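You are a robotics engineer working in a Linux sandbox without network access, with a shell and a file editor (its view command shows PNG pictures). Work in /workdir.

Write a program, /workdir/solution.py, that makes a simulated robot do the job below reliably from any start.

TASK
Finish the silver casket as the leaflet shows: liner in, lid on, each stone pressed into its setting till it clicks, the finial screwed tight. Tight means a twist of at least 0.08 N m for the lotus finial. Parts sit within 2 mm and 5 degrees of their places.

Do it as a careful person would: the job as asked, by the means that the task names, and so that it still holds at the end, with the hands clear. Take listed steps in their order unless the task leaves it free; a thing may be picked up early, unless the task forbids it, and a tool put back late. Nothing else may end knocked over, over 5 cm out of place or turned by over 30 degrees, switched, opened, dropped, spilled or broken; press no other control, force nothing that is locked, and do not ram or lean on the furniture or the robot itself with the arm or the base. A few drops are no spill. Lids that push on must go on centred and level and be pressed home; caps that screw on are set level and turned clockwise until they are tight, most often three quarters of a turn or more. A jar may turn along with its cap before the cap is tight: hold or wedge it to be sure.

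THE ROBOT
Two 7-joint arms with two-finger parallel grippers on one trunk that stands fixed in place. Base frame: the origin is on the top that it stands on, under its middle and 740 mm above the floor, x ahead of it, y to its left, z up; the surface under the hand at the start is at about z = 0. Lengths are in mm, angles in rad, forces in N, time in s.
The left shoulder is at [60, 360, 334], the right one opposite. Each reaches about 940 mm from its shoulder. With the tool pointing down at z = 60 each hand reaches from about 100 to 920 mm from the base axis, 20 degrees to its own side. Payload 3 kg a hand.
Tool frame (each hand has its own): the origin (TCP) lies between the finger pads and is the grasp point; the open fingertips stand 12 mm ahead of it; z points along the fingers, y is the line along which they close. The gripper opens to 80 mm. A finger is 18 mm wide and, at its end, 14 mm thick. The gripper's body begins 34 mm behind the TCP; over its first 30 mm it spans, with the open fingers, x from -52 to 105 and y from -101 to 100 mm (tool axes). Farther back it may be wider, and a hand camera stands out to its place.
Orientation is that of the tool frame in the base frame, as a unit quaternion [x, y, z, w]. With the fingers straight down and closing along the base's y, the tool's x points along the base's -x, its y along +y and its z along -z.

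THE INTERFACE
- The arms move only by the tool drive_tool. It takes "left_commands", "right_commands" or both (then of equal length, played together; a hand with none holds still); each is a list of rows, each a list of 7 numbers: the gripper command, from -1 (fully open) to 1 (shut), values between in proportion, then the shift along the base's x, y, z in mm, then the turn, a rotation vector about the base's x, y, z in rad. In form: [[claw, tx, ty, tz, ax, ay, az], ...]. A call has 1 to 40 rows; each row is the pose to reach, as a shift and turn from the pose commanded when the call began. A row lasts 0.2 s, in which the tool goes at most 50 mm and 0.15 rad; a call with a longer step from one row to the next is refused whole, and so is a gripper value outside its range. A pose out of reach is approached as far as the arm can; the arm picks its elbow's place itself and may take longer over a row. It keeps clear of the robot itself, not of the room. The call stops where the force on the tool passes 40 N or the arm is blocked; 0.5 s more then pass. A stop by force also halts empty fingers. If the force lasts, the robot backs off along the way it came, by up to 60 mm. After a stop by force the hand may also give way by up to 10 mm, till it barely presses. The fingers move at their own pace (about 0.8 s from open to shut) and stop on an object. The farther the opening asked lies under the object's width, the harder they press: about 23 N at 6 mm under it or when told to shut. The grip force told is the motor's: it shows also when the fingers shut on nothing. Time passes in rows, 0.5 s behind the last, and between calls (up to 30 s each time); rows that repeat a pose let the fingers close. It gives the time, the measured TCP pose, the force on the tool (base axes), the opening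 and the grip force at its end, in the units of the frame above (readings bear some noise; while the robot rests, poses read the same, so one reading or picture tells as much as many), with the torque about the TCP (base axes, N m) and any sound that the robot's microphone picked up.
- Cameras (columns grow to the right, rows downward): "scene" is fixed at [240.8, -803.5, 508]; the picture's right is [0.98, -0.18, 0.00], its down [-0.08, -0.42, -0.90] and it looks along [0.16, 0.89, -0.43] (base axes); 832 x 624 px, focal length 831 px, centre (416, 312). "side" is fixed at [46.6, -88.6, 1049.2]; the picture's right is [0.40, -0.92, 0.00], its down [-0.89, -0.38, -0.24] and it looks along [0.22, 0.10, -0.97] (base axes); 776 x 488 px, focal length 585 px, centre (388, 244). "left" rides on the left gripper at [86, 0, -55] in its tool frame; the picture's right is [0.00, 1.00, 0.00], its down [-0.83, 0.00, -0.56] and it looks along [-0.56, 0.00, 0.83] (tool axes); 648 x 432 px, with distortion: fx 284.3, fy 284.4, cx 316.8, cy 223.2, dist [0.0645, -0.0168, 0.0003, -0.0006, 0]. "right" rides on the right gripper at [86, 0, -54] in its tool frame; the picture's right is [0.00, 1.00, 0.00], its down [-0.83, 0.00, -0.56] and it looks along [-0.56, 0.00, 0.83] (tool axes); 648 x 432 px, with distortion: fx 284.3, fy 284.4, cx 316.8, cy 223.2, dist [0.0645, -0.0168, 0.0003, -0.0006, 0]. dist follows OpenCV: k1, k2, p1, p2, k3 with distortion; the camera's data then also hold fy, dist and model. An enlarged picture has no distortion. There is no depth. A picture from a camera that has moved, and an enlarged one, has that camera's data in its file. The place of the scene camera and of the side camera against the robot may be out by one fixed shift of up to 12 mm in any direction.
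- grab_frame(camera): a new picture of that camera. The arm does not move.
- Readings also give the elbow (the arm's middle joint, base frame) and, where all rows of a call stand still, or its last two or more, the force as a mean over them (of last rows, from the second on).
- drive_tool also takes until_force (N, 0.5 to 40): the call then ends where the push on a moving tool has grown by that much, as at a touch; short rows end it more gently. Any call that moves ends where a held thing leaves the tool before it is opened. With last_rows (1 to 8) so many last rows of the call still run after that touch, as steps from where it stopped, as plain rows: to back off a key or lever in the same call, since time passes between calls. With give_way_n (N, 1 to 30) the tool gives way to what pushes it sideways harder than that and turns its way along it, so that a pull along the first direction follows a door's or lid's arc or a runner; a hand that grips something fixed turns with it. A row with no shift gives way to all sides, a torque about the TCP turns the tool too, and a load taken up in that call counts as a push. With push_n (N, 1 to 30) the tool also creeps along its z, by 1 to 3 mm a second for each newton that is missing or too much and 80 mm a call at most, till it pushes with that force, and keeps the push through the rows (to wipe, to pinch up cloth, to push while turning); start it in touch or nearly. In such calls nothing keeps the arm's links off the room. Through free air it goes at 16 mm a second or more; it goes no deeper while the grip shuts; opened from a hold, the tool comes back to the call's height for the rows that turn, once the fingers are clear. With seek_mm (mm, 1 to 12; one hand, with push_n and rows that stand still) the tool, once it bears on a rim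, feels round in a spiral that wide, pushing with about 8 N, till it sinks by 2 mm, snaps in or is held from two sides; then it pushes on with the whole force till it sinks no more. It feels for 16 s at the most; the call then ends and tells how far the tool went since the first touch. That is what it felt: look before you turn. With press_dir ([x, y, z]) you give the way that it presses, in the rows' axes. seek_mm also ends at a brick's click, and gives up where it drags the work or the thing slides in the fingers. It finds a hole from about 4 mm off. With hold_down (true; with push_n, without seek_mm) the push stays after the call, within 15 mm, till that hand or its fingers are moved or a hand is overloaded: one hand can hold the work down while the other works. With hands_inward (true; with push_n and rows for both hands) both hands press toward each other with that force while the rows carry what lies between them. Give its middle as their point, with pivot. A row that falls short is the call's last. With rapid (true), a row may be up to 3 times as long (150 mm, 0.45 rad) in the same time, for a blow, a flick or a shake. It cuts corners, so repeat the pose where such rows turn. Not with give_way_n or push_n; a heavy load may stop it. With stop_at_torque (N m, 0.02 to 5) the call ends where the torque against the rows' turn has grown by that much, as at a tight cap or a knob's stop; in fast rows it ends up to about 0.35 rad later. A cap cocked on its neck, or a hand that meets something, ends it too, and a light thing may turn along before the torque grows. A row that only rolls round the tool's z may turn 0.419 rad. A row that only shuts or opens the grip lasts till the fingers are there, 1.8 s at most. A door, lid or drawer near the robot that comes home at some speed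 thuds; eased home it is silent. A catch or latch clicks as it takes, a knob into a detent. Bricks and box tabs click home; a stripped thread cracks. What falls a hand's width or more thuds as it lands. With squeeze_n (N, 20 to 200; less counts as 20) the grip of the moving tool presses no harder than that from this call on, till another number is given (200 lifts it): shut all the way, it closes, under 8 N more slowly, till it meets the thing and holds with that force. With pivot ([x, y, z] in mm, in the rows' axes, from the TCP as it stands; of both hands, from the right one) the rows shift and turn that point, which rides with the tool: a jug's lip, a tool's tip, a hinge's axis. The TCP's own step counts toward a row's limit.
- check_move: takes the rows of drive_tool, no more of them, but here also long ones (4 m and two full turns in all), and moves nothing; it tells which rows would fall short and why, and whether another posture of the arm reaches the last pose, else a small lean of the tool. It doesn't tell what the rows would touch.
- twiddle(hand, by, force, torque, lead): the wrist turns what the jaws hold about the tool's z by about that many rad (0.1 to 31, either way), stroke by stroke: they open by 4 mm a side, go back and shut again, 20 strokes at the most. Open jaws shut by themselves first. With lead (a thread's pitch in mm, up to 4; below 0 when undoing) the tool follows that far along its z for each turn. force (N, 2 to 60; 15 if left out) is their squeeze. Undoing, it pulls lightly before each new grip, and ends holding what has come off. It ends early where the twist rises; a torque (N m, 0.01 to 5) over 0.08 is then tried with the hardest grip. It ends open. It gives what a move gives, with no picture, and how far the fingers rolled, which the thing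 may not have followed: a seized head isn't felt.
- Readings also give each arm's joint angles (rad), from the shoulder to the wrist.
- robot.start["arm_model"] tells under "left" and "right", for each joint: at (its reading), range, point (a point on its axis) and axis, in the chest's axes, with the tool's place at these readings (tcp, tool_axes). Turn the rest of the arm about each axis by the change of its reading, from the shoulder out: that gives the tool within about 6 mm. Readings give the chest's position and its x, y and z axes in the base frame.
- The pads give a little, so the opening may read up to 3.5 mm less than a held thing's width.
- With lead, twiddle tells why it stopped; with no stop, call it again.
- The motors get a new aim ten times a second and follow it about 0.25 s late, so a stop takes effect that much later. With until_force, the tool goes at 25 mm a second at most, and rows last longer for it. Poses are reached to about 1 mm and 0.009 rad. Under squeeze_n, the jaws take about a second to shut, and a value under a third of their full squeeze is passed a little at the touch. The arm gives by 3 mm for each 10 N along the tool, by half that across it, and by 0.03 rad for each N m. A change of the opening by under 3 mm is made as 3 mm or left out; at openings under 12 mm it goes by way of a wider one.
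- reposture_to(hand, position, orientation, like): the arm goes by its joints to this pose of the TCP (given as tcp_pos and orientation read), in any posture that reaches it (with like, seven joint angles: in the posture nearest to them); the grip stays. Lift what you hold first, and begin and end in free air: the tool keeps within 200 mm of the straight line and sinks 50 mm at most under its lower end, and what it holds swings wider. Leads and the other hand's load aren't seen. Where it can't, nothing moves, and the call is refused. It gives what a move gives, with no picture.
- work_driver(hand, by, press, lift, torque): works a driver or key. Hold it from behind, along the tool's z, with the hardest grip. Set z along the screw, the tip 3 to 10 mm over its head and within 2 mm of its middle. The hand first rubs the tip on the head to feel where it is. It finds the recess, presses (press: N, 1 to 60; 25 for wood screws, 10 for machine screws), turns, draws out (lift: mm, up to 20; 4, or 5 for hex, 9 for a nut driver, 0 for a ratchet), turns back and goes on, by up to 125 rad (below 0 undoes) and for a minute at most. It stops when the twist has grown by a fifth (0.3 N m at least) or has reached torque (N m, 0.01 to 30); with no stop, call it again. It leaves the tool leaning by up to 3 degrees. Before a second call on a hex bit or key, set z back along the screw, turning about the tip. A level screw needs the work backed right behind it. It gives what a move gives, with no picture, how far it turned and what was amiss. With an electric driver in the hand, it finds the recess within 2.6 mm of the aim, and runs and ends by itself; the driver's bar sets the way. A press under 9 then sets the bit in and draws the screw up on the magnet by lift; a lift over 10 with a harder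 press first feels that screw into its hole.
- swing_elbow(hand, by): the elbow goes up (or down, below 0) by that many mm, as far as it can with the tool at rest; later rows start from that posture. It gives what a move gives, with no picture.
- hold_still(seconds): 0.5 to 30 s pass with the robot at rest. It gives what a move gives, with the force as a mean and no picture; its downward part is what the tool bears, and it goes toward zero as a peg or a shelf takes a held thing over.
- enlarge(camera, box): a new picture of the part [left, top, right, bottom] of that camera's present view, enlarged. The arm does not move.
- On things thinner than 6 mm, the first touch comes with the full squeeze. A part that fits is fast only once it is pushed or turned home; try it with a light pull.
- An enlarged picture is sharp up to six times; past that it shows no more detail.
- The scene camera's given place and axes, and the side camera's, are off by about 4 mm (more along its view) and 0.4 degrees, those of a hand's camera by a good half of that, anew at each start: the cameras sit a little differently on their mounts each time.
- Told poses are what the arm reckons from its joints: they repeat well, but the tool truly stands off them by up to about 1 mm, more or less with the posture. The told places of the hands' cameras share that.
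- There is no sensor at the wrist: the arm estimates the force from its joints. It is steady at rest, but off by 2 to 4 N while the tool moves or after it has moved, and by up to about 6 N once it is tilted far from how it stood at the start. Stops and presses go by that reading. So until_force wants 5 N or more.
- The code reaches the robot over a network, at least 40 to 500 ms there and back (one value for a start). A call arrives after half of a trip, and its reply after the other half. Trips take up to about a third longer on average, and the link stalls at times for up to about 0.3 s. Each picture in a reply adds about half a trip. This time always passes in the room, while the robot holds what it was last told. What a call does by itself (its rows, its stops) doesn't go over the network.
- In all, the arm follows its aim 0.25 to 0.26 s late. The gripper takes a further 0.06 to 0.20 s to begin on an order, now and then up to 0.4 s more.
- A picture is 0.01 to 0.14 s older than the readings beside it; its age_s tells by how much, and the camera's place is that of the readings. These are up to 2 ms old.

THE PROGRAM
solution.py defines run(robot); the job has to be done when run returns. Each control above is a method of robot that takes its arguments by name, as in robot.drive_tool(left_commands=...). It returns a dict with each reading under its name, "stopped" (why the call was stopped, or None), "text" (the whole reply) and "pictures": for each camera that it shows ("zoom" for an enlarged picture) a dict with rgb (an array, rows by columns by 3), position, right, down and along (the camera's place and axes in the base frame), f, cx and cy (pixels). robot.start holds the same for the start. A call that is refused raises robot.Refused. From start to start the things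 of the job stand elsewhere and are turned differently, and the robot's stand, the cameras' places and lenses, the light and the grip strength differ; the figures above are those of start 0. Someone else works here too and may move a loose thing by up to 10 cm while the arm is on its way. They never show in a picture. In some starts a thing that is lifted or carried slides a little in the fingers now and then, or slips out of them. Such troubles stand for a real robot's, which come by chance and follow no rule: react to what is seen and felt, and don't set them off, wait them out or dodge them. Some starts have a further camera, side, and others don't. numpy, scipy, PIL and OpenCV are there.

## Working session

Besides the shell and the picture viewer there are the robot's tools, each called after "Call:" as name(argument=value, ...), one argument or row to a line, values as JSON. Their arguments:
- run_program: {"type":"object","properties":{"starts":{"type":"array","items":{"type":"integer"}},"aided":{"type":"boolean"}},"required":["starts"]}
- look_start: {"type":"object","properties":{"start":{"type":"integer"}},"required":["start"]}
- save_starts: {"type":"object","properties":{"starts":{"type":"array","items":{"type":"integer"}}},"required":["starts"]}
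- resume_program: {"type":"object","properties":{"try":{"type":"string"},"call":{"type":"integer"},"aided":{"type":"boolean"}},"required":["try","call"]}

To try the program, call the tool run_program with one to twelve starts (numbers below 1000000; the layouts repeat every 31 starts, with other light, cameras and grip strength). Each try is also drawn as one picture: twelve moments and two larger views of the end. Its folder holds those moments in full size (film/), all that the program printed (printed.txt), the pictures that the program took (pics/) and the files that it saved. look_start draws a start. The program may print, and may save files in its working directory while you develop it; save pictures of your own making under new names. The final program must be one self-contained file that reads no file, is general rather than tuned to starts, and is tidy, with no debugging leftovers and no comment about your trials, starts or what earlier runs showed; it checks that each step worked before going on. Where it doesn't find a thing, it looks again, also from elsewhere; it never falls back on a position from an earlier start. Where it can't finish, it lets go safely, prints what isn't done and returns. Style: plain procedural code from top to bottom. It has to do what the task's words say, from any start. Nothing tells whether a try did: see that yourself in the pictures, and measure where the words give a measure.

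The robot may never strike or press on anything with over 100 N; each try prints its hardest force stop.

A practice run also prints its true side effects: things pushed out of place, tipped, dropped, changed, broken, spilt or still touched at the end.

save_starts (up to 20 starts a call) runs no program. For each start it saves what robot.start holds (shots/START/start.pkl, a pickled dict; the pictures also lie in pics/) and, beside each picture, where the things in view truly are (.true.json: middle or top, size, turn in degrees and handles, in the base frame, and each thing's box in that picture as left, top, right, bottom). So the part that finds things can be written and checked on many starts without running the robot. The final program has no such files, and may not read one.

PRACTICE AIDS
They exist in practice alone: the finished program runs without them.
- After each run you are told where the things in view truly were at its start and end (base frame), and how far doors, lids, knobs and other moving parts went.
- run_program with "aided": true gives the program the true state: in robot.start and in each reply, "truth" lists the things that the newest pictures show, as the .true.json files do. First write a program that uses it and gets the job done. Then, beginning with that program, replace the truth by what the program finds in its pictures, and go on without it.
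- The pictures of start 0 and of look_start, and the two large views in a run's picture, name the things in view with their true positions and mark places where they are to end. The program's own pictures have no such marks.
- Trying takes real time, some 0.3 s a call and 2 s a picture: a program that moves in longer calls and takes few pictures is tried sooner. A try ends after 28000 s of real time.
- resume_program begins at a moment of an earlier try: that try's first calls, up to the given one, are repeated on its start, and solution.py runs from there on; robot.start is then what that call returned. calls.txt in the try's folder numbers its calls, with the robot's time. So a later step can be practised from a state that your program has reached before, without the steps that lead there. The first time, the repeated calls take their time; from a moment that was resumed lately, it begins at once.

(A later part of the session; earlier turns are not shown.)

```bash
cd /workdir; cat dev/src/30_move.py dev/src/40_see.py
```

```text
# ---------------------------------------------------------------- moving

def call(control, **arguments):
    """Calls a control of the robot, keeps its readings and what was heard, and watches the held part."""
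    reply = getattr(state["robot"], control)(**arguments)
    if "left_tcp_pos" in reply:
        state["now"] = reply
    if "truth" in reply: state["truth"] = reply["truth"]  #D
    state["calls"] = state.get("calls", 0) + 1  #D
    watch(control, reply)  #D
    state["heard"] += str(reply.get("heard") or "")
    if reply.get("heard") or (reply.get("stopped") and "asked" not in reply["stopped"]): trace("!!", control, reply.get("heard"), (reply.get("stopped") or "")[:100])  #D
    if state["held"] and ("left the tool" in str(reply.get("stopped")) or not holds(*state["held"][:2])):
        state["held"] = None
        raise Slipped()
    return reply


def reading(hand, name):
    return np.array(state["now"][f"{hand}_{name}"], float)


def holds(hand, part):
    return reading(hand, "width") > {"liner": 2.5, "lid": 11, "finial": 13}.get(part["kind"], 5)


def tool(hand):
    return pose(reading(hand, "tcp_pos"), Rotation.from_quat(reading(hand, "orientation")).as_matrix())


def rows_for(hand, changes):
    """Commands that take the tool through these shifts and turns, the grip staying as it is."""
    claw = 1 - state["opening"][hand] / 40
    return {f"{hand}_commands": [[float(v) for v in (claw, *step, *spin)] for step, spin in changes]}


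def nudge(hand, step, spin=(0, 0, 0), stride=45.0, rest=0, **options):
    """Shifts and turns the tool from where it was last sent. True if nothing stopped it."""
    step, spin = np.array(step, float), np.array(spin, float)
    count = min(int(np.ceil(max(np.linalg.norm(step) / stride, np.linalg.norm(spin) / 0.14, 1))), 40 - rest)
    shares = [k / count for k in range(1, count + 1)] + [1.0] * rest
    return not call("drive_tool", **rows_for(hand, [(s * step, s * spin) for s in shares]), **options)["stopped"]


def can_reach(hand, targets):
    """Whether the robot can take the tool through these poses from where it is."""
    text = call("check_move", **rows_for(hand, [difference(tool(hand), T) for T in targets]))["text"]
    if "fall short" in text: trace("cannot reach", hand, targets[-1][:3, 3], text[28:150])  #D
    return "fall short" not in text


def move(hand, target, **options):
    """Moves the tool in a straight line. True if it got there."""
    free = nudge(hand, *difference(tool(hand), target), **options)
    gap, angle = apart(tool(hand), target)
    if not (free and gap < 4 and angle < 2): trace("move fell short", hand, target[:3, 3], gap, angle, free)  #D
    return free and gap < 4 and angle < 2


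def settle(hand, target, within=0.3, **options):
    """Corrects the tool's pose until it reads as the target."""
    for share in (1, 0.8, 0.6, 0.6, 0.6):
        step, spin = difference(tool(hand), target)
        free = nudge(hand, share * step, share * spin, stride=1.5 if options else 4.0, rest=2, **options)
        gap, angle = apart(tool(hand), target)
        if not free or gap < within and angle < 0.5:
            break


def set_opening(hand, opening):
    state["opening"][hand] = float(np.clip(opening, 0, 80))
    nudge(hand, (0, 0, 0))


def lower(hand, depth, stride=3.0, force=9):
    """Lowers the tool gently by depth or until it touches. True if it touched."""
    return not nudge(hand, (0, 0, -depth), stride=stride, until_force=force)


def rise(hand, z):
    """Takes the tool straight up to the height z, as far as the arm can."""
    if tool(hand)[2, 3] < z - 3:
        nudge(hand, (0, 0, z - tool(hand)[2, 3]))


def tool_path(hand, start, end, count):
    """The postures and the tool's poses on the way from one posture to another."""
    q = np.linspace(start, end, count)
    return q, [pose(p, axes) for p, axes in zip(*forward(hand, q)[:2])]


def hand_points(hand):
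    """Points round the hand and what it holds, in the tool's frame."""
    points = [HAND_BODY, finger_points(state["opening"][hand])]
    if state["held"] and state["held"][0] == hand:
        points.append(corners(*state["held"][1:]))
    return np.vstack(points)


def swing_is_clear(hand, start, end):
    """Whether the hand and the arm stay well clear while the joints go from start to end."""
    q, tools = tool_path(hand, start, end, 30)
    return clearance(tools, hand_points(hand), 16).min() > 25 and arm_clearance(hand, q).min() > -5


def glide(hand, target, q):
    """Leads the tool along the way that it takes when the joints go to q. True if it got there."""
    joints = reading(hand, "joint angles")
    tools = tool_path(hand, joints, q, int(np.clip(np.abs(q - joints).max() / 0.05, 4, 39)))[1][1:-1] + [target]
    try:
        if can_reach(hand, tools):
            call("drive_tool", **rows_for(hand, [difference(tool(hand), T) for T in tools]))
    except state["robot"].Refused:
        return False
    return apart(tool(hand), target)[0] < 5


def swing(hand, target, q):
    """Takes the arm by its joints to the target, in the posture q. True if it got there."""
    try:
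        call("reposture_to", hand=hand, position=target[:3, 3].tolist(), like=q.tolist(),
             orientation=Rotation.from_matrix(target[:3, :3]).as_quat().tolist())
    except state["robot"].Refused as refusal:
        trace("swing refused", hand, target[:3, 3], q, refusal)  #D
        return False
    if np.abs(reading(hand, "joint angles") - q).max() > .3: trace("posture differs", reading(hand, "joint angles"), q)  #D
    return apart(tool(hand), target)[0] < 5


def raised(hand, target, q, z):
    """The target and its posture carried straight up to the height z; None if out of reach."""
    top = at_height(target, max(z, target[2, 3]))
    for height in np.linspace(target[2, 3], top[2, 3], 5)[1:]:
        rows, reached = solve_joints(hand, at_height(target, height)[None], q[None], 9, relax=0.03)
        q = rows[0]
        if not reached[0]:
            return None
    return top, q


def gate(hand, T, q):
    """The nearest roomy pose at travelling height that a free, straight line joins to the pose T
    with the posture q, and the posture there. None if there is none."""
    ends = np.array([at_height(shift(x, y) @ T, max(TRANSITS[0], T[2, 3])) for x, y in EXITS])
    q, points, good = np.tile(q, (len(ends), 1)), hand_points(hand), True
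    for share in np.linspace(0, 1, 11)[1:]:
        tools = T + share * (ends - T)
        q, reached = solve_joints(hand, tools, q, 7, relax=0.04)
        good = good & reached & (clearance(tools, points, 2) > 0) & (arm_clearance(hand, q) > 0)
    tightness = (np.linalg.norm(EXITS, axis=1) + 300 * (clearance(ends, points, 40) < 10)
                 + 300 * (arm_clearance(hand, q, 80) < 0) + 300 * (shoulder_gap(hand, q) < 270))
    best = np.where(good, tightness, np.inf).argmin()
    return (ends[best], q[best]) if good[best] else None


def line_clearance(hand, target):
    """How far the hand stays over the obstacles on the straight line to the target."""
    step, spin = difference(tool(hand), target)
    tools = [varied(tool(hand), share * np.r_[step, np.degrees(spin)]) for share in np.linspace(0, 1, 16)]
    return clearance(tools, hand_points(hand), 8).min()


def steer(hand, target):
    """Moves the tool in a straight line, slowly where it passes close by things. True if it got there."""
    return apart(tool(hand), target)[0] < 3 or move(hand, target, stride=30 if line_clearance(hand, target) > 4 else 4)


def swing_over(hand, target, q):
    """Takes the tool through free air, no higher than it has to, to a place right over the target."""
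    way_out = gate(hand, tool(hand), reading(hand, "joint angles"))
    if way_out:
        steer(hand, way_out[0])
    for z in TRANSITS:
        way = raised(hand, target, q, z)
        if way is None:
            break
        rise(hand, z)
        if swing_is_clear(hand, reading(hand, "joint angles"), way[1]):
            return swing(hand, *way) or glide(hand, *way)
    trace("no clear swing", hand, target[:3, 3], z)  #D
    return False


def waypoint(hand, x, y, z):
    """Swings the hand to a free place on its own side, if need be from high over the bench."""
    target = shift(x, SIDE[hand] * y, z) @ downward(SIDE[hand] * np.degrees(np.arctan2(y - 360, x - 60)))
    q = postures(hand, [target])[0][0]
    if swing_over(hand, target, q):
        return True
    hand_back_off(hand)
    level = pose(tool(hand)[:3, 3], downward(0)[:3, :3])
    return tool(hand)[2, 3] > 400 and swing(hand, level, postures(hand, [level])[0][0]) and swing_over(hand, target, q)


def hand_back_off(hand):
    """Draws the hand up and toward the free middle of its reach."""
    rise(hand, 430)
    here = tool(hand)
    middle = np.array([430, SIDE[hand] * 250, 430])
    return move(hand, pose(middle, here[:3, :3]))


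def park(hand):
    if not state["parked"][hand]:
        state["parked"][hand] = waypoint(hand, 170, 760, 430)
    if not state["parked"][hand]:
        raise Stuck(f"the {hand} arm cannot be moved out of the way")


def way_is_clear(hand, target):
    return line_clearance(hand, target) > 4 and can_reach(hand, [target])


def travel(hand, target, q, height=0):
    """Parks the other arm and brings this one to that height over the target, where its posture
    is to be q. True if it got there and can go on down."""
    park(HANDS[hand == "left"])
    state["parked"][hand] = False
    end = shift(z=height) @ target
    near = apart(tool(hand), end)[0] < 30 and (np.abs(reading(hand, "joint angles") - q) < [0.5] * 6 + [1.7]).all()
    if near and line_clearance(hand, end) > 4 and can_reach(hand, [end, target]) and move(hand, end):
        return True
    way_in = gate(hand, end, q)
    if way_in and (swing_over(hand, *way_in)
                   or waypoint(hand, 400, 150, 170 if state["held"] else 400) and swing_over(hand, *way_in)):
        if can_reach(hand, [way_in[0], end, target]):
            straight = np.linalg.norm(way_in[0][:2, 3] - end[:2, 3]) < 1
            if (straight or steer(hand, way_in[0])) and steer(hand, end):
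                return True
    trace("travel failed", hand, target[:3, 3], q, way_in and way_in[0][:3, 3])  #D
    state["refused"][hand].append(q)
    return False


def travel_to_any(targets, costs=None, hands=HANDS):
    """Brings a hand to the easiest of the tool poses. Gives the hand, or None."""
    costs = body_crowding(targets) + (0 if costs is None else np.array(costs))
    options = []
    for hand in hands:
        q, effort = postures(hand, targets)
        total = costs + effort + 0.7 * state["parked"][hand]
        options += [(total[i], hand, i, q[i]) for i in np.flatnonzero(np.isfinite(total))]
    for _, hand, i, q in sorted(options, key=lambda option: option[0])[:6]:
        if travel(hand, targets[i], q):
            return hand
    return None


# ---------------------------------------------------------------- pictures

def told_camera(picture):
    return pose(picture["position"], np.array([picture["right"], picture["down"], picture["along"]]).T)


def make_view(hand, picture):
    """A hand camera's picture, with the tool's pose and the calibrated camera's pose."""
    holder = told_camera(picture) @ inverse(state["told mount"][hand])
    smooth = cv2.GaussianBlur(np.asarray(picture["rgb"], np.float32), (0, 0), 0.8)
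    view = dict(picture, hand=hand, tool=holder, camera=holder @ state["mount"][hand],
                opening=float(reading(hand, "width")), log=np.log(smooth + 12))
    grain = np.median(np.linalg.norm(np.diff(view["log"], axis=0), axis=2))
    return dict(view, free=unobstructed(view), grain=grain)


def project(view, points):
    """Where points of the base frame fall in a view, in pixels."""
    seen = apply(inverse(view["camera"]), points)
    depth = np.maximum(seen[..., 2], 1)
    x, y = seen[..., 0] / depth, seen[..., 1] / depth
    if view.get("dist") is not None:
        k1, k2, p1, p2, k3 = view["dist"]
        r2 = np.minimum(x * x + y * y, 2.5)
        gain = 1 + r2 * (k1 + r2 * (k2 + r2 * k3))
        x, y = (x * gain + 2 * p1 * x * y + p2 * (r2 + 2 * x * x),
                y * gain + 2 * p2 * x * y + p1 * (r2 + 2 * y * y))
    return np.stack([view["cx"] + view["f"] * x, view["cy"] + view.get("fy", view["f"]) * y], -1) - 0.5


def sample(image, pixels):
    """The image's values at an array of pixels (rows by columns by 2)."""
    return cv2.remap(image, pixels.astype(np.float32), None, cv2.INTER_LINEAR, borderMode=cv2.BORDER_REPLICATE)


def unobstructed(view):
    """The part of a view that the hand's own fingers leave free."""
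    mask = np.zeros(view["log"].shape[:2], np.uint8)
    mask[5:-3, 4:-4] = 1
    inner = view["opening"] / 2 - 0.4
    for side in (1, -1):
        for block in (lattice([-9.4, 9.4], [inner, inner + 16], [-7, 12.2]),
                      np.vstack([lattice([-11, 11], [inner + 8, inner + 21], [-5]),
                                 lattice([-12, 12], [inner + 14, inner + 32], [-40])])):
            outline = project(view, apply(view["tool"], block * [1, side, 1]))
            cv2.fillConvexPoly(mask, cv2.convexHull(outline.astype(np.int32)), 0)
    return mask


def wide_view(hand):
    return make_view(hand, call("grab_frame", camera=hand)["pictures"][hand])


def close_view(hand, points, margin):
    """An enlarged view of the points, with a margin round them."""
    lens = dict(state["lens"][hand], camera=tool(hand) @ state["mount"][hand])
    sideways = margin * np.vstack([lens["camera"][:3, :2].T, -lens["camera"][:3, :2].T])
    pixels = project(lens, points[:, None] + sideways).reshape(-1, 2)
    size = np.array(lens["rgb"].shape[1::-1])
    low = np.clip(pixels.min(0), 0, size - 40)
    high = np.clip(pixels.max(0), low + 40, size)
    reply = call("enlarge", camera=hand, box=[int(v) for v in (*low, *high)])
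    return make_view(hand, reply["pictures"]["zoom"])
```

```bash
cd /workdir; cat dev/src/45_fit.py dev/src/50_survey.py
```

```text
# ---------------------------------------------------------------- fitting shapes to pictures

COMPASS = oval(1, 1, 0, count=48)[:, 0, :2]     # directions in a picture


def varied(T, change):
    """The pose T, shifted by the first three numbers and turned about its origin by the last three."""
    return pose(T[:3, 3] + change[:3], turn(*change[3:6])[:3, :3] @ T[:3, :3])


def placed(T, edges):
    return np.stack([apply(T, edges[:, 0]), edges[:, 1] @ T[:3, :3].T], 1)


def magnification(view, point):
    """Pixels to the mm at that point."""
    return view["f"] / max(apply(inverse(view["camera"]), point)[2], 20)


def edge_pixels(view, edges):
    """Where edge points fall in a view, and the edges' normals there."""
    pixels = project(view, edges[:, 0])
    along = unit(project(view, edges[:, 0] + 0.1 * edges[:, 1]) - pixels)
    return pixels, along[:, ::-1] * [1, -1]


def nearest_edges(view, edges, reach):
    """For each edge point: the clearest edge that the picture has within reach, its normal, and
    a weight that is zero where the point is hidden or has no edge near it."""
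    pixels, normals = edge_pixels(view, edges)
    reach = max(1.5, reach * magnification(view, edges[:, 0].mean(0)))
    steps = np.arange(-reach - 1, reach + 1.1, 0.5)
    across = pixels[:, None] + steps[:, None] * normals[:, None]
    profile = sum(sample(view["log"], across + k * normals[:, None, ::-1] * [1, -1]) for k in (-2, 0, 2)) / 3
    slope, steps = np.linalg.norm(profile[:, 2:] - profile[:, :-2], axis=2), steps[1:-1]
    crests = (slope[:, 1:-1] >= np.maximum(slope[:, :-2], slope[:, 2:])) * slope[:, 1:-1]
    best = (crests * np.exp(-0.5 * (steps[1:-1] / reach) ** 2)).argmax(1) + 1
    before, peak, after = (slope[np.arange(len(best)), best + k] for k in (-1, 0, 1))
    offset = steps[best] + 0.25 * np.clip((before - after) / np.minimum(before - 2 * peak + after, -1e-6), -2, 2)
    shown = sample(view["free"], pixels[:, None])[:, 0] > 0
    weight = shown * (peak >= np.maximum(before, after)) * np.clip((peak - 2 * view["grain"]) / 0.05, 0, 1)
    return pixels + offset[:, None] * normals, normals, weight, shown


def fit_edges(model, spread, reaches):
    """Fits the numbers of a model, which gives pairs of a view and edges, to the pictures.
    Gives the numbers and the share of the visible edge points that then lie on an edge, in the
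    direction in which that share is least."""
    x = np.zeros(len(spread))
    for reach in reaches:
        matches = [nearest_edges(view, edges, reach) for view, edges in model(x)]

        def gaps(numbers):
            return np.concatenate([
                ((project(view, edges[:, 0]) - match[0]) * match[1]).sum(1) / magnification(view, edges[:, 0].mean(0))
                for (view, edges), match in zip(model(numbers), matches)])

        normals, weights, shown = (np.concatenate([match[k] for match in matches]) for k in (1, 2, 3))
        scale = max(0.08, reach / 5)
        x = least_squares(lambda numbers: np.r_[np.arcsinh(gaps(numbers) / scale) * weights, 2 * numbers / spread],
                          x, max_nfev=8, x_scale=np.array(spread, float)).x
    facing = (COMPASS @ normals.T) ** 4
    hits = facing @ ((np.abs(gaps(x)) < 0.35) & (weights > 0.1))
    return x, (hits / np.maximum(facing @ shown, 0.3 * facing.sum(1))).min()


def edge_scores(views, shape, start, changes, blur):
    """How well a shape's edges fit the views, blurred by so many mm, at each change of the start pose."""
    axes = Rotation.from_rotvec(changes[:, 3:], degrees=True).as_matrix() @ start[:3, :3]
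    scores = 0
    for view in views:
        edges = shape(view, start)
        sigma = np.clip(blur * magnification(view, start[:3, 3]), 0.8, 9)
        image = cv2.GaussianBlur(view["log"], (0, 0), sigma) * np.float32(sigma / 8)
        pixels = project(view, edges[:, 0] @ axes.transpose(0, 2, 1) + (start[:3, 3] + changes[:, :3])[:, None])
        normals = edge_pixels(view, placed(start, edges))[1]
        slope = (sample(cv2.Sobel(image, -1, 1, 0), pixels) * normals[:, :1]
                 + sample(cv2.Sobel(image, -1, 0, 1), pixels) * normals[:, 1:])
        scores = scores + (np.tanh(np.linalg.norm(slope, axis=2) / 0.06) * sample(view["free"], pixels)).mean(1)
    return scores


def search_edges(views, shape, start, spread):
    """Searches widely round the start pose for the pose at which a shape's edges fit best."""
    spread = np.array(spread, float)
    for count in (1500, 800, 400, 400, 300, 300, 300):
        changes = state["random"].normal(size=(count, 6)) * spread
        best = changes[np.argsort(-edge_scores(views, shape, start, changes, 0.3 * spread[:2].max()))[:20]]
        start, spread = varied(start, best.mean(0)), np.maximum(1.2 * best.std(0), 0.5 * spread)
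    return start


def slide_edges(views, shape, start, step):
    """Tries all level shifts of a pose by up to 18 steps. Gives the best score and its pose."""
    steps = np.arange(-18, 19) * step
    changes = np.pad(lattice(steps, steps, [0]), ((0, 0), (0, 3)))
    scores = edge_scores(views, shape, start, changes, 0.6 * step)
    return scores.max(), varied(start, changes[scores.argmax()])


def finger_edges(opening):
    lines = [((8.3, 1.5, 11.2), (8.3, 12, 11.3)), ((-9, 1, -4.05), (-9, 7, -4.05)), ((9, 9.25, -4), (9, 9.25, 9)),
             ((9, 14.2, -4), (9, 14.1, 9)), ((-7, 7.9, -4.5), (7, 7.9, -4.5)), ((9, 10, -4.7), (9, 13.5, -4.7))]
    return np.vstack([line(*(np.array(ends) + [0, opening / 2, -1.1]) * [1, side, 1], 0.9)
                      for ends in lines for side in (1, -1)])


def calibrate(hand):
    """Finds how the camera sits on the hand, from where it sees the open and the shut fingers."""
    views = []
    for opening in (80, 8):
        set_opening(hand, opening)
        call("hold_still", seconds=0.5)
        views.append(close_view(hand, apply(tool(hand), finger_edges(opening)[:, 0]), 9))
        views[-1]["free"][5:-5, 5:-5] = 1
    state["mount"][hand] = finger_mount(views)


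def finger_mount(views):
    told, camera = views[0]["tool"], views[0]["camera"]
    fits = []
    while len(fits) < 2 or len(fits) < 6 and max(fit[0] for fit in fits) < 0.7:
        start = search_edges(views, lambda view, T: finger_edges(view["opening"]), told, [2.5, 2.5, 2.5, 0, 0, 0])

        def model(x):
            fingers = varied(start, np.r_[x[:3], x[3] * camera[:3, 2]])
            return [(view, placed(fingers, finger_edges(view["opening"] + slack))) for view, slack in zip(views, x[4:])]

        x, quality = fit_edges(model, [3, 3, 3, 0.15, 0.05, 0.3], [1.0, 0.6, 0.4])
        fits.append((quality, inverse(varied(start, np.r_[x[:3], x[3] * camera[:3, 2]])) @ camera))
    quality, mount = max(fits, key=lambda fit: fit[0])
    trace("calibrated", [round(fit[0], 2) for fit in fits], mount[:3, 3], (inverse(told) @ camera)[:3, 3])  #D
    return mount if quality > 0.5 else inverse(told) @ camera


# ---------------------------------------------------------------- surveying the bench

def from_above(view, z):
    """A view's log colours on the map's squares at the height z, less the bench's own colour,
    and where the view shows them."""
    pixels = project(view, np.dstack([MAP_X, MAP_Y, np.full(MAP_X.shape, z)]))
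    colours, shown = sample(view["log"], pixels), sample(view["free"], pixels) > 0
    middle = shown & (MAP_X > 40) & (MAP_X < 420) & (np.abs(MAP_Y) < 390)
    return colours - np.median(colours[middle if middle.sum() > 500 else shown], 0), shown


def consensus(maps, shown, share=0.5):
    """On each square, the value that this share of the views that show it stay under."""
    ordered = np.sort(np.where(shown, maps, np.inf), 0)
    place = np.maximum(np.sum(shown, 0) - 1, 0) * share
    pair = [np.take_along_axis(ordered, index.astype(int)[None], 0)[0] for index in (np.floor(place), np.ceil(place))]
    return np.where(np.any(shown, 0), (pair[0] + pair[1]) / 2, 0).astype(np.float32)


def edge_field(views, z):
    """The edges that the views agree on at the height z, their directions as doubled angles."""
    field, weight = 0, 0.5
    for view in views:
        colours, shown = from_above(view, z)
        gx, gy = cv2.Sobel(colours, -1, 0, 1) / 8, cv2.Sobel(colours, -1, 1, 0) / 8
        doubled = ((gx + 1j * gy) ** 2).mean(2)
        shown = cv2.erode(shown.astype(np.uint8), disc(2))
        field, weight = field + shown * doubled / (np.abs(doubled) + 0.04 ** 2), weight + shown
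    return field / weight


def outline_scores(field, edges, yaws):
    """For each square the best match of the edges with the field, and the yaw that gives it."""
    reach = int(np.abs(edges[:, 0, :2]).max() * 1.5 / CELL) + 2
    field = [cv2.GaussianBlur(part.astype(np.float32), (0, 0), 0.6) for part in (field.real, field.imag)]
    scores = []
    for yaw in yaws:
        points, along = (edges[..., :2] @ [1, 1j] * np.exp(1j * np.radians(yaw))).T
        kernel = np.zeros((2 * reach + 1,) * 2, np.complex64)
        np.add.at(kernel, (np.rint(points.real / CELL).astype(int) + reach,
                           np.rint(points.imag / CELL).astype(int) + reach), -along ** 2 / len(edges))
        scores.append(cv2.filter2D(field[0], -1, kernel.real.copy()) + cv2.filter2D(field[1], -1, kernel.imag.copy()))
    return np.max(scores, 0), np.array(yaws)[np.argmax(scores, 0)]


def peaks(scores, count, spacing, least):
    """The squares with the highest scores, at least spacing apart."""
    scores, found = scores.copy(), []
    while len(found) < count and scores.max() > least:
        at = np.unravel_index(scores.argmax(), scores.shape)
        found.append(at)
        scores[np.hypot(MAP_X - MAP_X[at], MAP_Y - MAP_Y[at]) < spacing] = -np.inf
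    return found


def covered(part, margin):
    mask = np.any([footprint(apply(part["pose"], solid)) for solid in SOLIDS[part["kind"]]], 0)
    return cv2.dilate(mask.astype(np.uint8), disc(margin)) > 0


def blurred(image, sigma):
    return cv2.GaussianBlur(image.astype(np.float32), (0, 0), sigma / CELL)


def standing_out(image, size):
    """How far each patch of that size exceeds its surroundings."""
    return blurred(image, size / 4) - blurred(image, size * 1.2)


def leaflet_heights(bright):
    """The slopes of the leaflets, whose front edges show as long steps from dark to bright."""
    step = cv2.filter2D(bright, -1, np.float32([[-0.2]] * 5 + [[0.2]] * 5)).clip(-0.3, 0.3)
    scores, yaws = outline_scores(step + 0j, line((0, -210, 0), (0, 210, 0)), np.arange(-15, 16, 1.5))
    heights = 1.45 * (MAP_X - 505)
    for at in peaks(scores * (MAP_X > 350) * (MAP_X < 560), 3, 380, 0.08):
        offset = (MAP_X - MAP_X[at] + 1j * (MAP_Y - MAP_Y[at])) * np.exp(-1j * np.radians(yaws[at]))
        heights = np.maximum(heights, 1.45 * (offset.real + 4) - 5 * np.maximum(np.abs(offset.imag) - 225, 0))
    return heights.clip(0, 272) + 900 * (MAP_X > 690)


def other_work(yellow, casket):
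    """The heights of the neighbours' work to both sides, and of their wooden rests near by."""
    rests = (blurred(yellow, 3) - blurred(yellow, 70) > 0.14).astype(np.uint8)
    rests = cv2.morphologyEx(cv2.morphologyEx(rests, cv2.MORPH_CLOSE, disc(8)), cv2.MORPH_OPEN, disc(16))
    away = np.abs(MAP_Y - casket[1, 3])
    return np.maximum(43 * rests * (away > 300), np.clip(1.4 * (away - 450), 0, 210))


def doubts(kind):
    """A weight for each square that is low where a close look did not find a thing of that kind."""
    weights = np.ones(MAP_X.shape)
    for x, y, _ in (place for other, place in state["missing"] if other == kind):
        weights[np.hypot(MAP_X - x, MAP_Y - y) < 12] *= 0.6
    return weights


def find_boxes(views, kinds, allowed, blue):
    """Finds the large things of these kinds by their outlines, each where no other lies."""
    found = []
    for kind in kinds:
        scores, yaws = outline_scores(edge_field(views, EDGES[kind][0, 0, 2]), EDGES[kind], range(0, 180, 3))
        scores *= allowed & (blue == (kind == "liner"))
        for at in peaks(scores * doubts(kind), 1, 60, 0.18):
            found.append(dict(kind=kind, score=scores[at], pose=shift(MAP_X[at], MAP_Y[at]) @ turn(z=yaws[at])))
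            allowed = allowed & ~covered(found[-1], 30)
    return found


def find_small(views, allowed, floor):
    """Finds the stones by their colours and the finial, lying or standing, by its outline."""
    colours, shown = map(np.array, zip(*[from_above(view, floor + 6) for view in views]))
    found, colourless = [], allowed
    for kind, hue in HUES.items():
        tint = consensus(colours @ np.float32(hue), shown, 0.62)
        scores = standing_out(tint, 12) * allowed * doubts(kind)
        colourless = colourless & (standing_out(tint, 16) < 0.12)
        for at in peaks(scores, 5, 18 if kind == "turquoise" else 11, 0.2):
            found.append(dict(kind=kind, score=scores[at], pose=shift(MAP_X[at], MAP_Y[at], floor[at])))
    flank = np.array([[z - 16, radius, 0] for radius, z in FINIAL_PROFILE])
    outline = [line(p * [1, side, 1], q * [1, side, 1], 2) for p, q in zip(flank, flank[1:]) for side in (1, -1)]
    lying = (np.vstack(outline + [line((-16, -9, 0), (-16, 9, 0), 2)]), range(0, 360, 10), 12, 1, shift(-16, 0, 10.3) @ turn(y=90))
    standing = (oval(10.3, 10.3, 0, count=32), [0], 18, 0.7, np.eye(4))
    for edges, headings, height, weight, attitude in (lying, standing):
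        scores, yaws = outline_scores(edge_field(views, floor + height), edges, headings)
        scores *= weight * colourless * doubts("finial") * np.where(floor < 10, 1, 0.5)
        for at in peaks(scores, 1, 25, 0.12):
            place = shift(MAP_X[at], MAP_Y[at], floor[at]) @ turn(z=yaws[at]) @ attitude
            found.append(dict(kind="finial", score=scores[at], pose=place))
    return found


def read_bench(views, done):
    """Maps the bench from the views and lists the things of the job, with those that are done."""
    colours, shown = map(np.array, zip(*[from_above(view, 6) for view in views]))
    blue = blurred(consensus(colours @ np.float32(HUES["amethyst"]), shown), 15) > 0.25
    leaflets = leaflet_heights(consensus(colours.mean(3), shown))
    allowed = (MAP_X > -45) & shown.any(0) & (robot_heights() < 30) & (leaflets < 12)
    parts = sorted(done, key=lambda part: part["pose"][2, 3]) or find_boxes(views, ["casket"], allowed, blue)
    if not parts:
        return []
    parts[0]["set"] = True
    others = other_work(consensus(colours @ np.float32([0.5, 0.5, -1]), shown), parts[0]["pose"])
    state["ground"] = np.max([leaflets, others, robot_heights()], 0).astype(np.float32)
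    allowed &= others < 30
    missing = [kind for kind in ("liner", "board", "lid") if kind not in [part["kind"] for part in parts]]
    parts = parts + find_boxes(views, missing, allowed & ~covered(parts[0], 30), blue)
    floor = 0 * MAP_X
    for part in parts:
        if part["kind"] in ("board", "casket") or part["kind"] == "lid" and part.get("set"):
            slab = apply(part["pose"], SOLIDS[part["kind"]][0])
            floor[footprint(slab)] = slab[:, 2].max()
            allowed |= footprint(slab)
        else:
            allowed &= ~covered(part, 2)
    return parts + find_small(views, allowed, floor)


VIEWPOINTS = (      # where the right and the left hand's cameras look down from
    ([(370, -330), (370, -90), (200, -190)], [(200, 190), (370, 150), (370, 400), (250, 620)]),
    ([(300, -420), (300, -150), (150, -90), (400, 20)], [(150, 90), (300, 250), (330, 520), (150, 640)]))


def survey():
    """Looks over the whole bench, from other places than the last time, and lists the loose parts anew."""
    views = []
    for hand, spots in zip(("right", "left"), VIEWPOINTS[state["surveys"] % 2]):
        for x, y in spots:
            targets = [shift(x, y, 370) @ downward(yaw, 33) @ shift(-86, 0, 54) for yaw in range(0, 360, 30)]
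            if travel_to_any(targets, hands=[hand]):
                state["opening"][hand] = 8
                nudge(hand, (0, 0, 0), rest=2)
                views.append(wide_view(hand))
    state["surveys"] += 1
    found = read_bench(views, [part for part in state["parts"] if part.get("set")]) if views else []
    state["parts"] = []
    for part in sorted(found, key=lambda part: (not part.get("set"), -part["score"])):
        if len(parts_of(part["kind"])) < len(SETTINGS.get(part["kind"], "1")):
            state["parts"].append(part)
    trace("survey", [(p["kind"][:3], round(float(p["score"]), 2), *np.round(middle(p)[:2]).astype(int).tolist()) for p in state["parts"] if not p.get("set")])  #D
    map_obstacles()


def parts_of(kind):
    return [part for part in state["parts"] if part["kind"] == kind]
```

```bash
cd /workdir; cat dev/src/55_measure.py dev/src/60_plan.py
```

```text
# ---------------------------------------------------------------- measuring parts closely

FLOORS = np.array([0, 8, 12, 56])           # bench, sorting board, casket's plinth, lid on the casket


def corners(part, T=None):
    return apply(part["pose"] if T is None else T, np.vstack(SOLIDS[part["kind"]]))


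def middle(part):
    return apply(part["pose"], (0, 0, np.vstack(SOLIDS[part["kind"]])[:, 2].max() / 2))


def stone_outline(view, kind, centre):
    """How far a stone's patch of colour reaches in each direction of a view, and in which
    directions its end is in plain sight. None if no such patch lies near the centre."""
    tint = view["log"] @ np.float32(HUES[kind])
    tint -= np.median(tint)
    scale = magnification(view, centre)
    _, labels, stats, middles = cv2.connectedComponentsWithStats(np.uint8(tint > (0.35 if kind == "amethyst" else 0.5)))
    areas, gaps = stats[:, 4] / scale ** 2, np.linalg.norm(middles - project(view, centre), axis=1) / scale
    gaps[(areas < 30) | (areas > 520)] = np.inf
    if gaps.min() > 22:
        return None
    patch = labels == gaps.argmin()
    patch = (cv2.dilate(patch.astype(np.uint8), np.ones((7, 7))) > 0) & (tint > np.median(tint[patch]) / 2)
    patch = cv2.morphologyEx(patch.astype(np.uint8), cv2.MORPH_OPEN, np.ones((3, 3)))
    points = np.argwhere(patch)[:, ::-1]
    reach = points @ COMPASS.T
    ends = points[reach.argmax(0)]
    plain = cv2.erode(view["free"], np.ones((5, 5)))[ends[:, 1], ends[:, 0]]
    return dict(view=view, reach=reach.max(0) + 0.3, plain=plain / scale)


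def outline_gaps(outline, points):
    """By how many mm the hull of the points passes the outline in each direction."""
    return ((project(outline["view"], points) @ COMPASS.T).max(-2) - outline["reach"]) * outline["plain"]


def fit_stone(kind, outlines, start, spread, floor=None):
    """Fits a stone's pose to its outlines, its lowest corner near the floor. Gives pose and misfit."""
    def gaps(x):
        points = apply(varied(start, x), CORNERS[kind])
        seen = np.concatenate([outline_gaps(o, points) + x[6] * (o["plain"] > 0) for o in outlines])
        return np.r_[np.arcsinh(seen / 0.25) * 0.6, x / [*spread, 0.1], 0 if floor is None else (points[:, 2].min() - floor) / 0.9]

    fit = least_squares(gaps, np.zeros(7), x_scale=np.r_[spread, 0.1], max_nfev=25)
    count = sum(np.count_nonzero(o["plain"]) for o in outlines)
    return varied(start, fit.x), np.sqrt(2 * fit.cost / max(count - 3, 1)) / 2.4


def locate_stone(part, views):
    """A loose stone's pose, whichever way it lies; None if it is not there."""
    kind, guess = part["kind"], middle(part)
    dump("stone", kind, views, part["pose"], None)  #D
    outlines = [outline for outline in (stone_outline(view, kind, guess) for view in views) if outline]
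    if len(outlines) < len(views):
        return None
    centres = [2 * (o["reach"] @ COMPASS) / len(COMPASS) for o in outlines]
    centre = least_squares(lambda p: np.r_[np.ravel([project(v, p) - c for v, c in zip(views, centres)]), p[2] - guess[2]], guess).x
    floor = FLOORS[np.abs(centre[2] - 5.5 - FLOORS).argmin()]
    rolls = {"turquoise": (0, 45, 90, 135), "amethyst": (0, 45), "garnet": (0,)}[kind]
    fits = []
    for tilts in ((0,), (180,), (90,), (20, 45, 70), (115, 140, 160)):      # three ways to rest, and leaning
        tries = [shift(*centre) @ turn(z=yaw) @ turn(y=tilt) @ turn(z=roll) @ shift(z=-4.5)
                 for tilt in tilts for roll in rolls for yaw in range(0, 360, 15)]
        misfit = 0
        for outline in outlines:
            gaps = outline_gaps(outline, np.array([apply(T, CORNERS[kind]) for T in tries]))
            misfit = misfit + ((gaps - gaps @ COMPASS @ COMPASS.T * 2 / len(COMPASS)) ** 2).sum(1)
        loose = 30 if len(tilts) > 1 else 1.5 if tilts[0] else 0.3
        fits.append(fit_stone(kind, outlines, tries[misfit.argmin()], [5, 5, 5, loose, loose, 30], floor))
    T, misfit = fits[np.argmin(np.array([fit[1] + 0.03 for fit in fits]) * (1, 1.15, 1.25, 1.6, 1.6))]
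    state["last fits"] = fits  #D
    trace("stone", kind, show(T), "floor", floor, [(round(lean(f[0])), round(float(f[1]), 2)) for f in fits])  #D
    return T if misfit < 0.45 else None


def finial_edges(view, T):
    """The outline that the finial, collar and bud, shows to a view."""
    pieces = [CORNERS["finial"][keep] for keep in (CORNERS["finial"][:, 2] <= 9, CORNERS["finial"][:, 2] >= 9)]
    pixels = [project(view, apply(T, piece)).astype(np.float32) for piece in pieces]
    edges = []
    for piece, own, other in zip(pieces, pixels, pixels[::-1]):
        hull = piece[cv2.convexHull(own, returnPoints=False)[:, 0]]
        outline = np.vstack([line(p, q, 1.2) for p, q in zip(hull, np.roll(hull, -1, 0))])
        inside = [cv2.pointPolygonTest(cv2.convexHull(other), tuple(p), True) for p in project(view, apply(T, outline[:, 0]))]
        edges.append(outline[np.array(inside) < -1])
    return np.vstack(edges)


def visible_edges(kind, view, T):
    if kind == "finial":
        return finial_edges(view, T)
    skirt = SKIRTS.get(kind, EDGES[kind][:0])
    outward = ((apply(inverse(T), view["camera"][:3, 3]) - skirt[:, 0]) * np.cross(skirt[:, 1], (0, 0, 1))).sum(1)
    return np.vstack([EDGES[kind], skirt[outward > 12]])


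def fit_shape(kind, views, start, spread):
    """Fits the pose of a part that is known by its edges. Gives the pose and the fit's quality."""
    def shape(view, T):
        return visible_edges(kind, view, T)

    dump("shape", kind, views, start, spread)  #D
    start = search_edges(views, shape, start, spread)
    for reaches in ((0.8,), (0.8,), (0.6, 0.4)):
        start = slide_edges(views, shape, start, 0.35)[1]       # a fit may have caught the edge next to the right one
        edges = [shape(view, start) for view in views]
        x, quality = fit_edges(lambda x: [(v, placed(varied(start, x), e)) for v, e in zip(views, edges)],
                               np.maximum(spread, 0.3), reaches)
        start = varied(start, x)
    return start, quality


def best_shape(kind, views, tries, enough):
    """The best of the fits from several starts and spreads; stops at one that is good enough."""
    fits = []
    for start, spread in tries:
        fits.append(fit_shape(kind, views, start, spread))
        if fits[-1][1] > enough:
            break
    T, quality = max(fits, key=lambda fit: fit[1])
    trace("shape", kind, show(T), [round(float(f[1]), 2) for f in fits])  #D
    return T, quality


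def locate_finial(part, views):
    """The loose finial's pose, lying or standing; None if it is not there."""
    x, y, z = middle(part)
    dump("loc", "finial", views, part["pose"], None)  #D
    floor = FLOORS[np.abs(z - (17 if lean(part["pose"]) < 45 else 10.3) - FLOORS).argmin()]
    starts = [shift(x, y, floor + 10.3) @ turn(z=yaw) @ shift(x=-17) @ turn(y=90) for yaw in range(0, 360, 12)]
    found = sorted((slide_edges(views, finial_edges, T, 0.9) for T in starts + [shift(x, y, floor)]), key=lambda f: -f[0])
    T, quality = best_shape("finial", views, [(T, [0.8, 0.8, 0.8, 0.2, 0.2, 4]) for _, T in found[:8]], 0.7)
    trace("   finial scores", [round(float(f[0]), 2) for f in found[:6]])  #D
    return T if quality > 0.55 else None


def locate_box(part, views):
    """The pose of the casket, the liner or the lid; None if it is not there."""
    kind, guess = part["kind"], part["pose"]
    floors = np.array({"casket": [0], "liner": [0, 8, 16], "lid": [0, 8, 46]}[kind])
    level = shift(*guess[:2, 3], floors[np.abs(floors - guess[2, 3]).argmin()]) @ turn(z=heading(guess))
    T, quality = best_shape(kind, views, [(level, [k, k, 0.1, 0.05, 0.05, 0.7 * k]) for k in (3, 6, 1.5)], 0.75)
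    if quality > 0.55 and abs(T[2, 3] - level[2, 3]) < 2.6 and lean(T) < 1.5:
        return T
    T, quality = best_shape(kind, views, [(guess, [k] * 6) for k in (2, 4, 7)], 0.75)
    return T if quality > 0.55 else None


def locate(part, views):
    """Measures a part anew. False if it is not where it was."""
    T = (locate_stone if part["kind"] in STONES else locate_finial if part["kind"] == "finial" else locate_box)(part, views)
    if T is not None:
        part["pose"] = T
        check(part)  #D
    return T is not None


def view_of(hand, part):
    """A close view of a part."""
    points = apply(part["pose"], EDGES["casket"][:, 0]) if part["kind"] == "casket" else corners(part)
    return close_view(hand, points, 12 if part["kind"] in CORNERS else 8)


def past(view, points):
    """The view without what lies behind these points."""
    hidden = np.zeros_like(view["free"])
    cv2.fillConvexPoly(hidden, cv2.convexHull(project(view, points).astype(np.int32)), 1)
    return dict(view, free=view["free"] * (1 - cv2.dilate(hidden, np.ones((9, 9)))))


# ---------------------------------------------------------------- planning grips

ROUND = ("lid", "garnet", "finial")         # gripped on a round part, from any side
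# Where a part is gripped: the height of that point on its axis, how far ahead of the TCP the
# point is best held, and how far at the most.
GRIPS = {"liner": (22, 0, 8), "lid": (19, 7, 10), "finial": (16, 6.5, 10), **dict.fromkeys(STONES, (3.15, 6, 12.2))}
HOVER = {"liner": 90, "lid": 70, **dict.fromkeys(CORNERS, 45)}     # a part is measured from that high over its grip
TILTS = (0, 10, 20, 30, 40, 47, 55, -10, -20, -27, -33)


def width_along(part, axis):
    """The part's width where it is gripped, along an axis of the base frame."""
    if part["kind"] in CORNERS:
        return np.ptp(corners(part) @ axis)
    return {"liner": 6.0, "lid": 16.0}[part["kind"]]


def closing_yaws(part, step):
    """The tool's headings for gripping a part, each with how far the pads then are from square."""
    kind, R = part["kind"], part["pose"][:3, :3]
    if kind in ROUND:
        level = R[:, 2] if abs(R[2, 2]) < 0.97 else np.array([1, 0, 0])
    else:
        level = R[:, np.abs(R[2, :2]).argmin()]
    for yaw in np.degrees(np.arctan2(level[1], level[0])) + np.arange(0, 360, step):
        across = np.abs(turn(z=yaw)[:3, 1] @ R)
        square = np.hypot(*across[:2]) if kind in ROUND else across[0] if kind == "liner" else across[:2].max()
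        yield yaw, np.degrees(np.arccos(min(square, 1)))


def pad_place(kind, slopes):
    """Where on the pads (across, ahead) to hold a part so that at each tilt the fingertips stay
    within the room that there is under the gripped point."""
    across = np.arange(-6, 6.1, 1)
    ahead = np.full(len(across), GRIPS[kind][1], float)
    for tilt, room in slopes:
        down = -downward(0, tilt)[2]
        ahead = np.maximum(ahead, FINGERTIP + (8.4 * abs(down[0]) - across * down[0] - room) / down[2])
    best = (ahead + 0.25 * np.abs(across)).argmin()
    return across[best], ahead[best]


def grips(part, yaw_step):
    """The ways to grip a part: the tool's pose, its opening, the tilt to let go at, a cost, and
    whether the part can go straight to its place like that."""
    kind, T = part["kind"], part["pose"]
    point = apply(T, (0, 0, GRIPS[kind][0]))
    offsets, upright = corners(part) - point, lean(T) < 8
    for yaw, skew in closing_yaws(part, yaw_step):
        axis = turn(z=yaw)[:3, 1]
        if kind == "liner" and skew > 16:
            continue
        lengthwise = kind != "turquoise" or abs(axis @ T[:3, 1]) > 0.7
        opening = width_along(part, axis) + (10 if kind in CORNERS else 20)
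        for tilt in TILTS:
            for after in [tilt] if upright else TILTS:
                spin = turn(*axis * (after - tilt))[:3, :3]
                leaning = np.degrees(np.arccos(np.clip(spin[2] @ T[:3, 2], -1, 1)))
                if kind == "finial" and leaning > 17 and after != tilt:
                    continue
                for gap in (2.7, 1.3, 3.8) if kind in CORNERS else (0,):
                    rooms = [-(offsets @ up).min() - gap if gap else 14 if kind == "liner" else 5 for up in ((0, 0, 1), spin[2])]
                    across, ahead = pad_place(kind, zip((tilt, after), rooms))
                    final = upright and tilt == 0 and skew < 3 and lengthwise and gap in (0, 2.7)
                    cost = skew / 12 + (abs(tilt) + abs(after)) / 60 + 0.4 * (tilt < -25) + 0.4 * (after < -25) + 0.5 * (gap > 3)
                    if not upright:
                        cost += max(leaning - 10, 0) / 10 + 2 * (not lengthwise) + 0.6 * max(ahead - 9, 0)
                    if ahead < GRIPS[kind][2] + (gap > 3):
                        yield dict(tool=shift(*point) @ downward(yaw, tilt) @ shift(-across, 0, -ahead),
                                   opening=opening, after=after, final=final, cost=cost + 4 * (not final))


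def off_centre_grips(part):
    """Grips beside a hemmed-in part, where one closing finger sweeps it over the level floor to the other."""
    floor = corners(part)[:, 2].min()
    for grip in grips(part, 7.5):
        for share in (0, 0.5, -0.5, 1, -1):
            offset = share * (82 - max(grip["opening"], 20)) / 2
            T = grip["tool"] @ shift(y=offset)
            if abs(state["heights"][2][cells(T[:3, 3])] - floor) < 3:
                yield dict(grip, tool=T, opening=min(grip["opening"] + 2 * abs(offset), 80), final=False,
                           cost=grip["cost"] + 4 * grip["final"] + 2 * abs(share))


def symmetries(kind):
    return range(0, 360, {"garnet": 15, "finial": 15, "amethyst": 90}.get(kind, 180))


def reachable(hand, tools, costs, height):
    """The tool poses that the hand reaches from that height over them, easiest first: the cost,
    the number of the pose and the posture at that height."""
    usable = np.flatnonzero(np.isfinite(costs))
    if not len(usable):
        return []
    targets = np.array(tools)[usable]
    q, effort = postures(hand, shift(z=height) @ targets)
    lower_q, reached = solve_joints(hand, targets, q, 10, relax=0.03)
    effort[~reached | (arm_clearance(hand, lower_q) < 0)] = np.inf
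    return sorted([(costs[i] + effort[k], i, q[k]) for k, i in enumerate(usable) if np.isfinite(effort[k])], key=lambda o: o[0])


def placings(hand, part, hold, job):
    """The tool poses and postures that put a part, held like that, in its place; easiest first."""
    tools = [seat(job) @ shift(z=job["proud"]) @ turn(z=by) @ inverse(hold) for by in symmetries(part["kind"])]
    opening = width_along(part, (part["pose"] @ inverse(hold))[:3, 1]) + 5
    costs = body_crowding(tools) + (finger_crowding(tools, opening) if part["kind"] in STONES else 0)
    return [(cost, tools[i], q) for cost, i, q in reachable(hand, tools, costs, HOVER[part["kind"]])]


def seat(job):
    return job["host"]["pose"] @ shift(*job["at"])


def ranked(part, job, options, settled):
    """The best few of the grips, each with the hand and the posture for it. The settled hand is loath to move."""
    tools = np.array([option["tool"] for option in options])
    openings = np.array([np.ceil(option["opening"] / 2) * 2 for option in options])
    costs = np.array([option["cost"] for option in options]) + body_crowding(tools)
    costs[clearance(shift(z=HOVER[part["kind"]] / 2) @ tools, HAND_BODY, 2) < 0] = np.inf
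    for opening in set(openings[np.isfinite(costs)]):
        same = np.isfinite(costs) & (openings == opening)
        costs[same] += finger_crowding(tools[same], opening, shutting=True)
    found = []
    for hand in HANDS:
        extra = 0.7 * state["parked"][hand] + np.zeros(len(options))
        if settled:
            extra += [min(apart(tool(hand), T)[1] / 12, 1) if hand == settled else 2 for T in tools]
        order = np.argsort(costs + extra)
        ways = []
        for batch in (order[:60], order[60:240], order[240:1200:4]):
            if not ways or ways[0][0] > (costs + extra)[batch].min(initial=np.inf) + 2:
                ways += reachable(hand, tools, np.where(np.isin(np.arange(len(order)), batch), costs + extra, np.inf), HOVER[part["kind"]])
                ways.sort(key=lambda way: way[0])
        for cost, i, q in ways[:5]:
            plan = dict(options[i], hand=hand, q=q)
            if plan["final"]:
                ends = placings(hand, part, inverse(plan["tool"]) @ part["pose"], job)
                plan["final"] = bool(ends)
                cost += ends[0][0] / 2 if ends else 5
            found.append(dict(plan, cost=cost))
    return sorted(found, key=lambda plan: plan["cost"])


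def best_plan(part, job, settled=None):
    """The best way to take up a part; None if there is none."""
    map_obstacles(without=part)
    options = list(grips(part, 15))
    found = ranked(part, job, options, settled)
    if not found or found[0]["cost"] > min(option["cost"] for option in options) + 12:
        found += ranked(part, job, options[:1] + list(off_centre_grips(part)), settled)
    return min(found, key=lambda plan: plan["cost"], default=None)


def free_spots(hand, part, job):
    """Open, level places on the bench where this hand can leave a part for the hand that sets it."""
    heights, radius = state["heights"][2], np.linalg.norm(corners(part) - middle(part), axis=1).max()
    room = [cv2.distanceTransform(free.astype(np.uint8), cv2.DIST_L2, 3) * CELL
            for free in ((heights < 1) & (MAP_X > 0), (heights > 7) & (heights < 9), heights < 35)]
    setter = min(HANDS, key=lambda h: abs(np.hypot(*(seat(job)[:2, 3] - (60, 360 * SIDE[h]))) - 560))
    scores = np.minimum(np.maximum(room[0], room[1]) - radius, 32) / 8 + np.minimum(room[2], 115) / 40
    scores -= np.hypot(MAP_X - seat(job)[0, 3], MAP_Y - seat(job)[1, 3]) / 400
    for arm in (hand, setter):
        scores -= np.maximum(np.abs(np.hypot(MAP_X - 60, MAP_Y - 360 * SIDE[arm]) - 540) - 150, 0) / 30
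    scores[np.maximum(room[0], room[1]) < radius + 5] = -np.inf
    return [(MAP_X[at], MAP_Y[at], float(heights[at]), -scores[at]) for at in peaks(scores, 6, 60, -20)]
```

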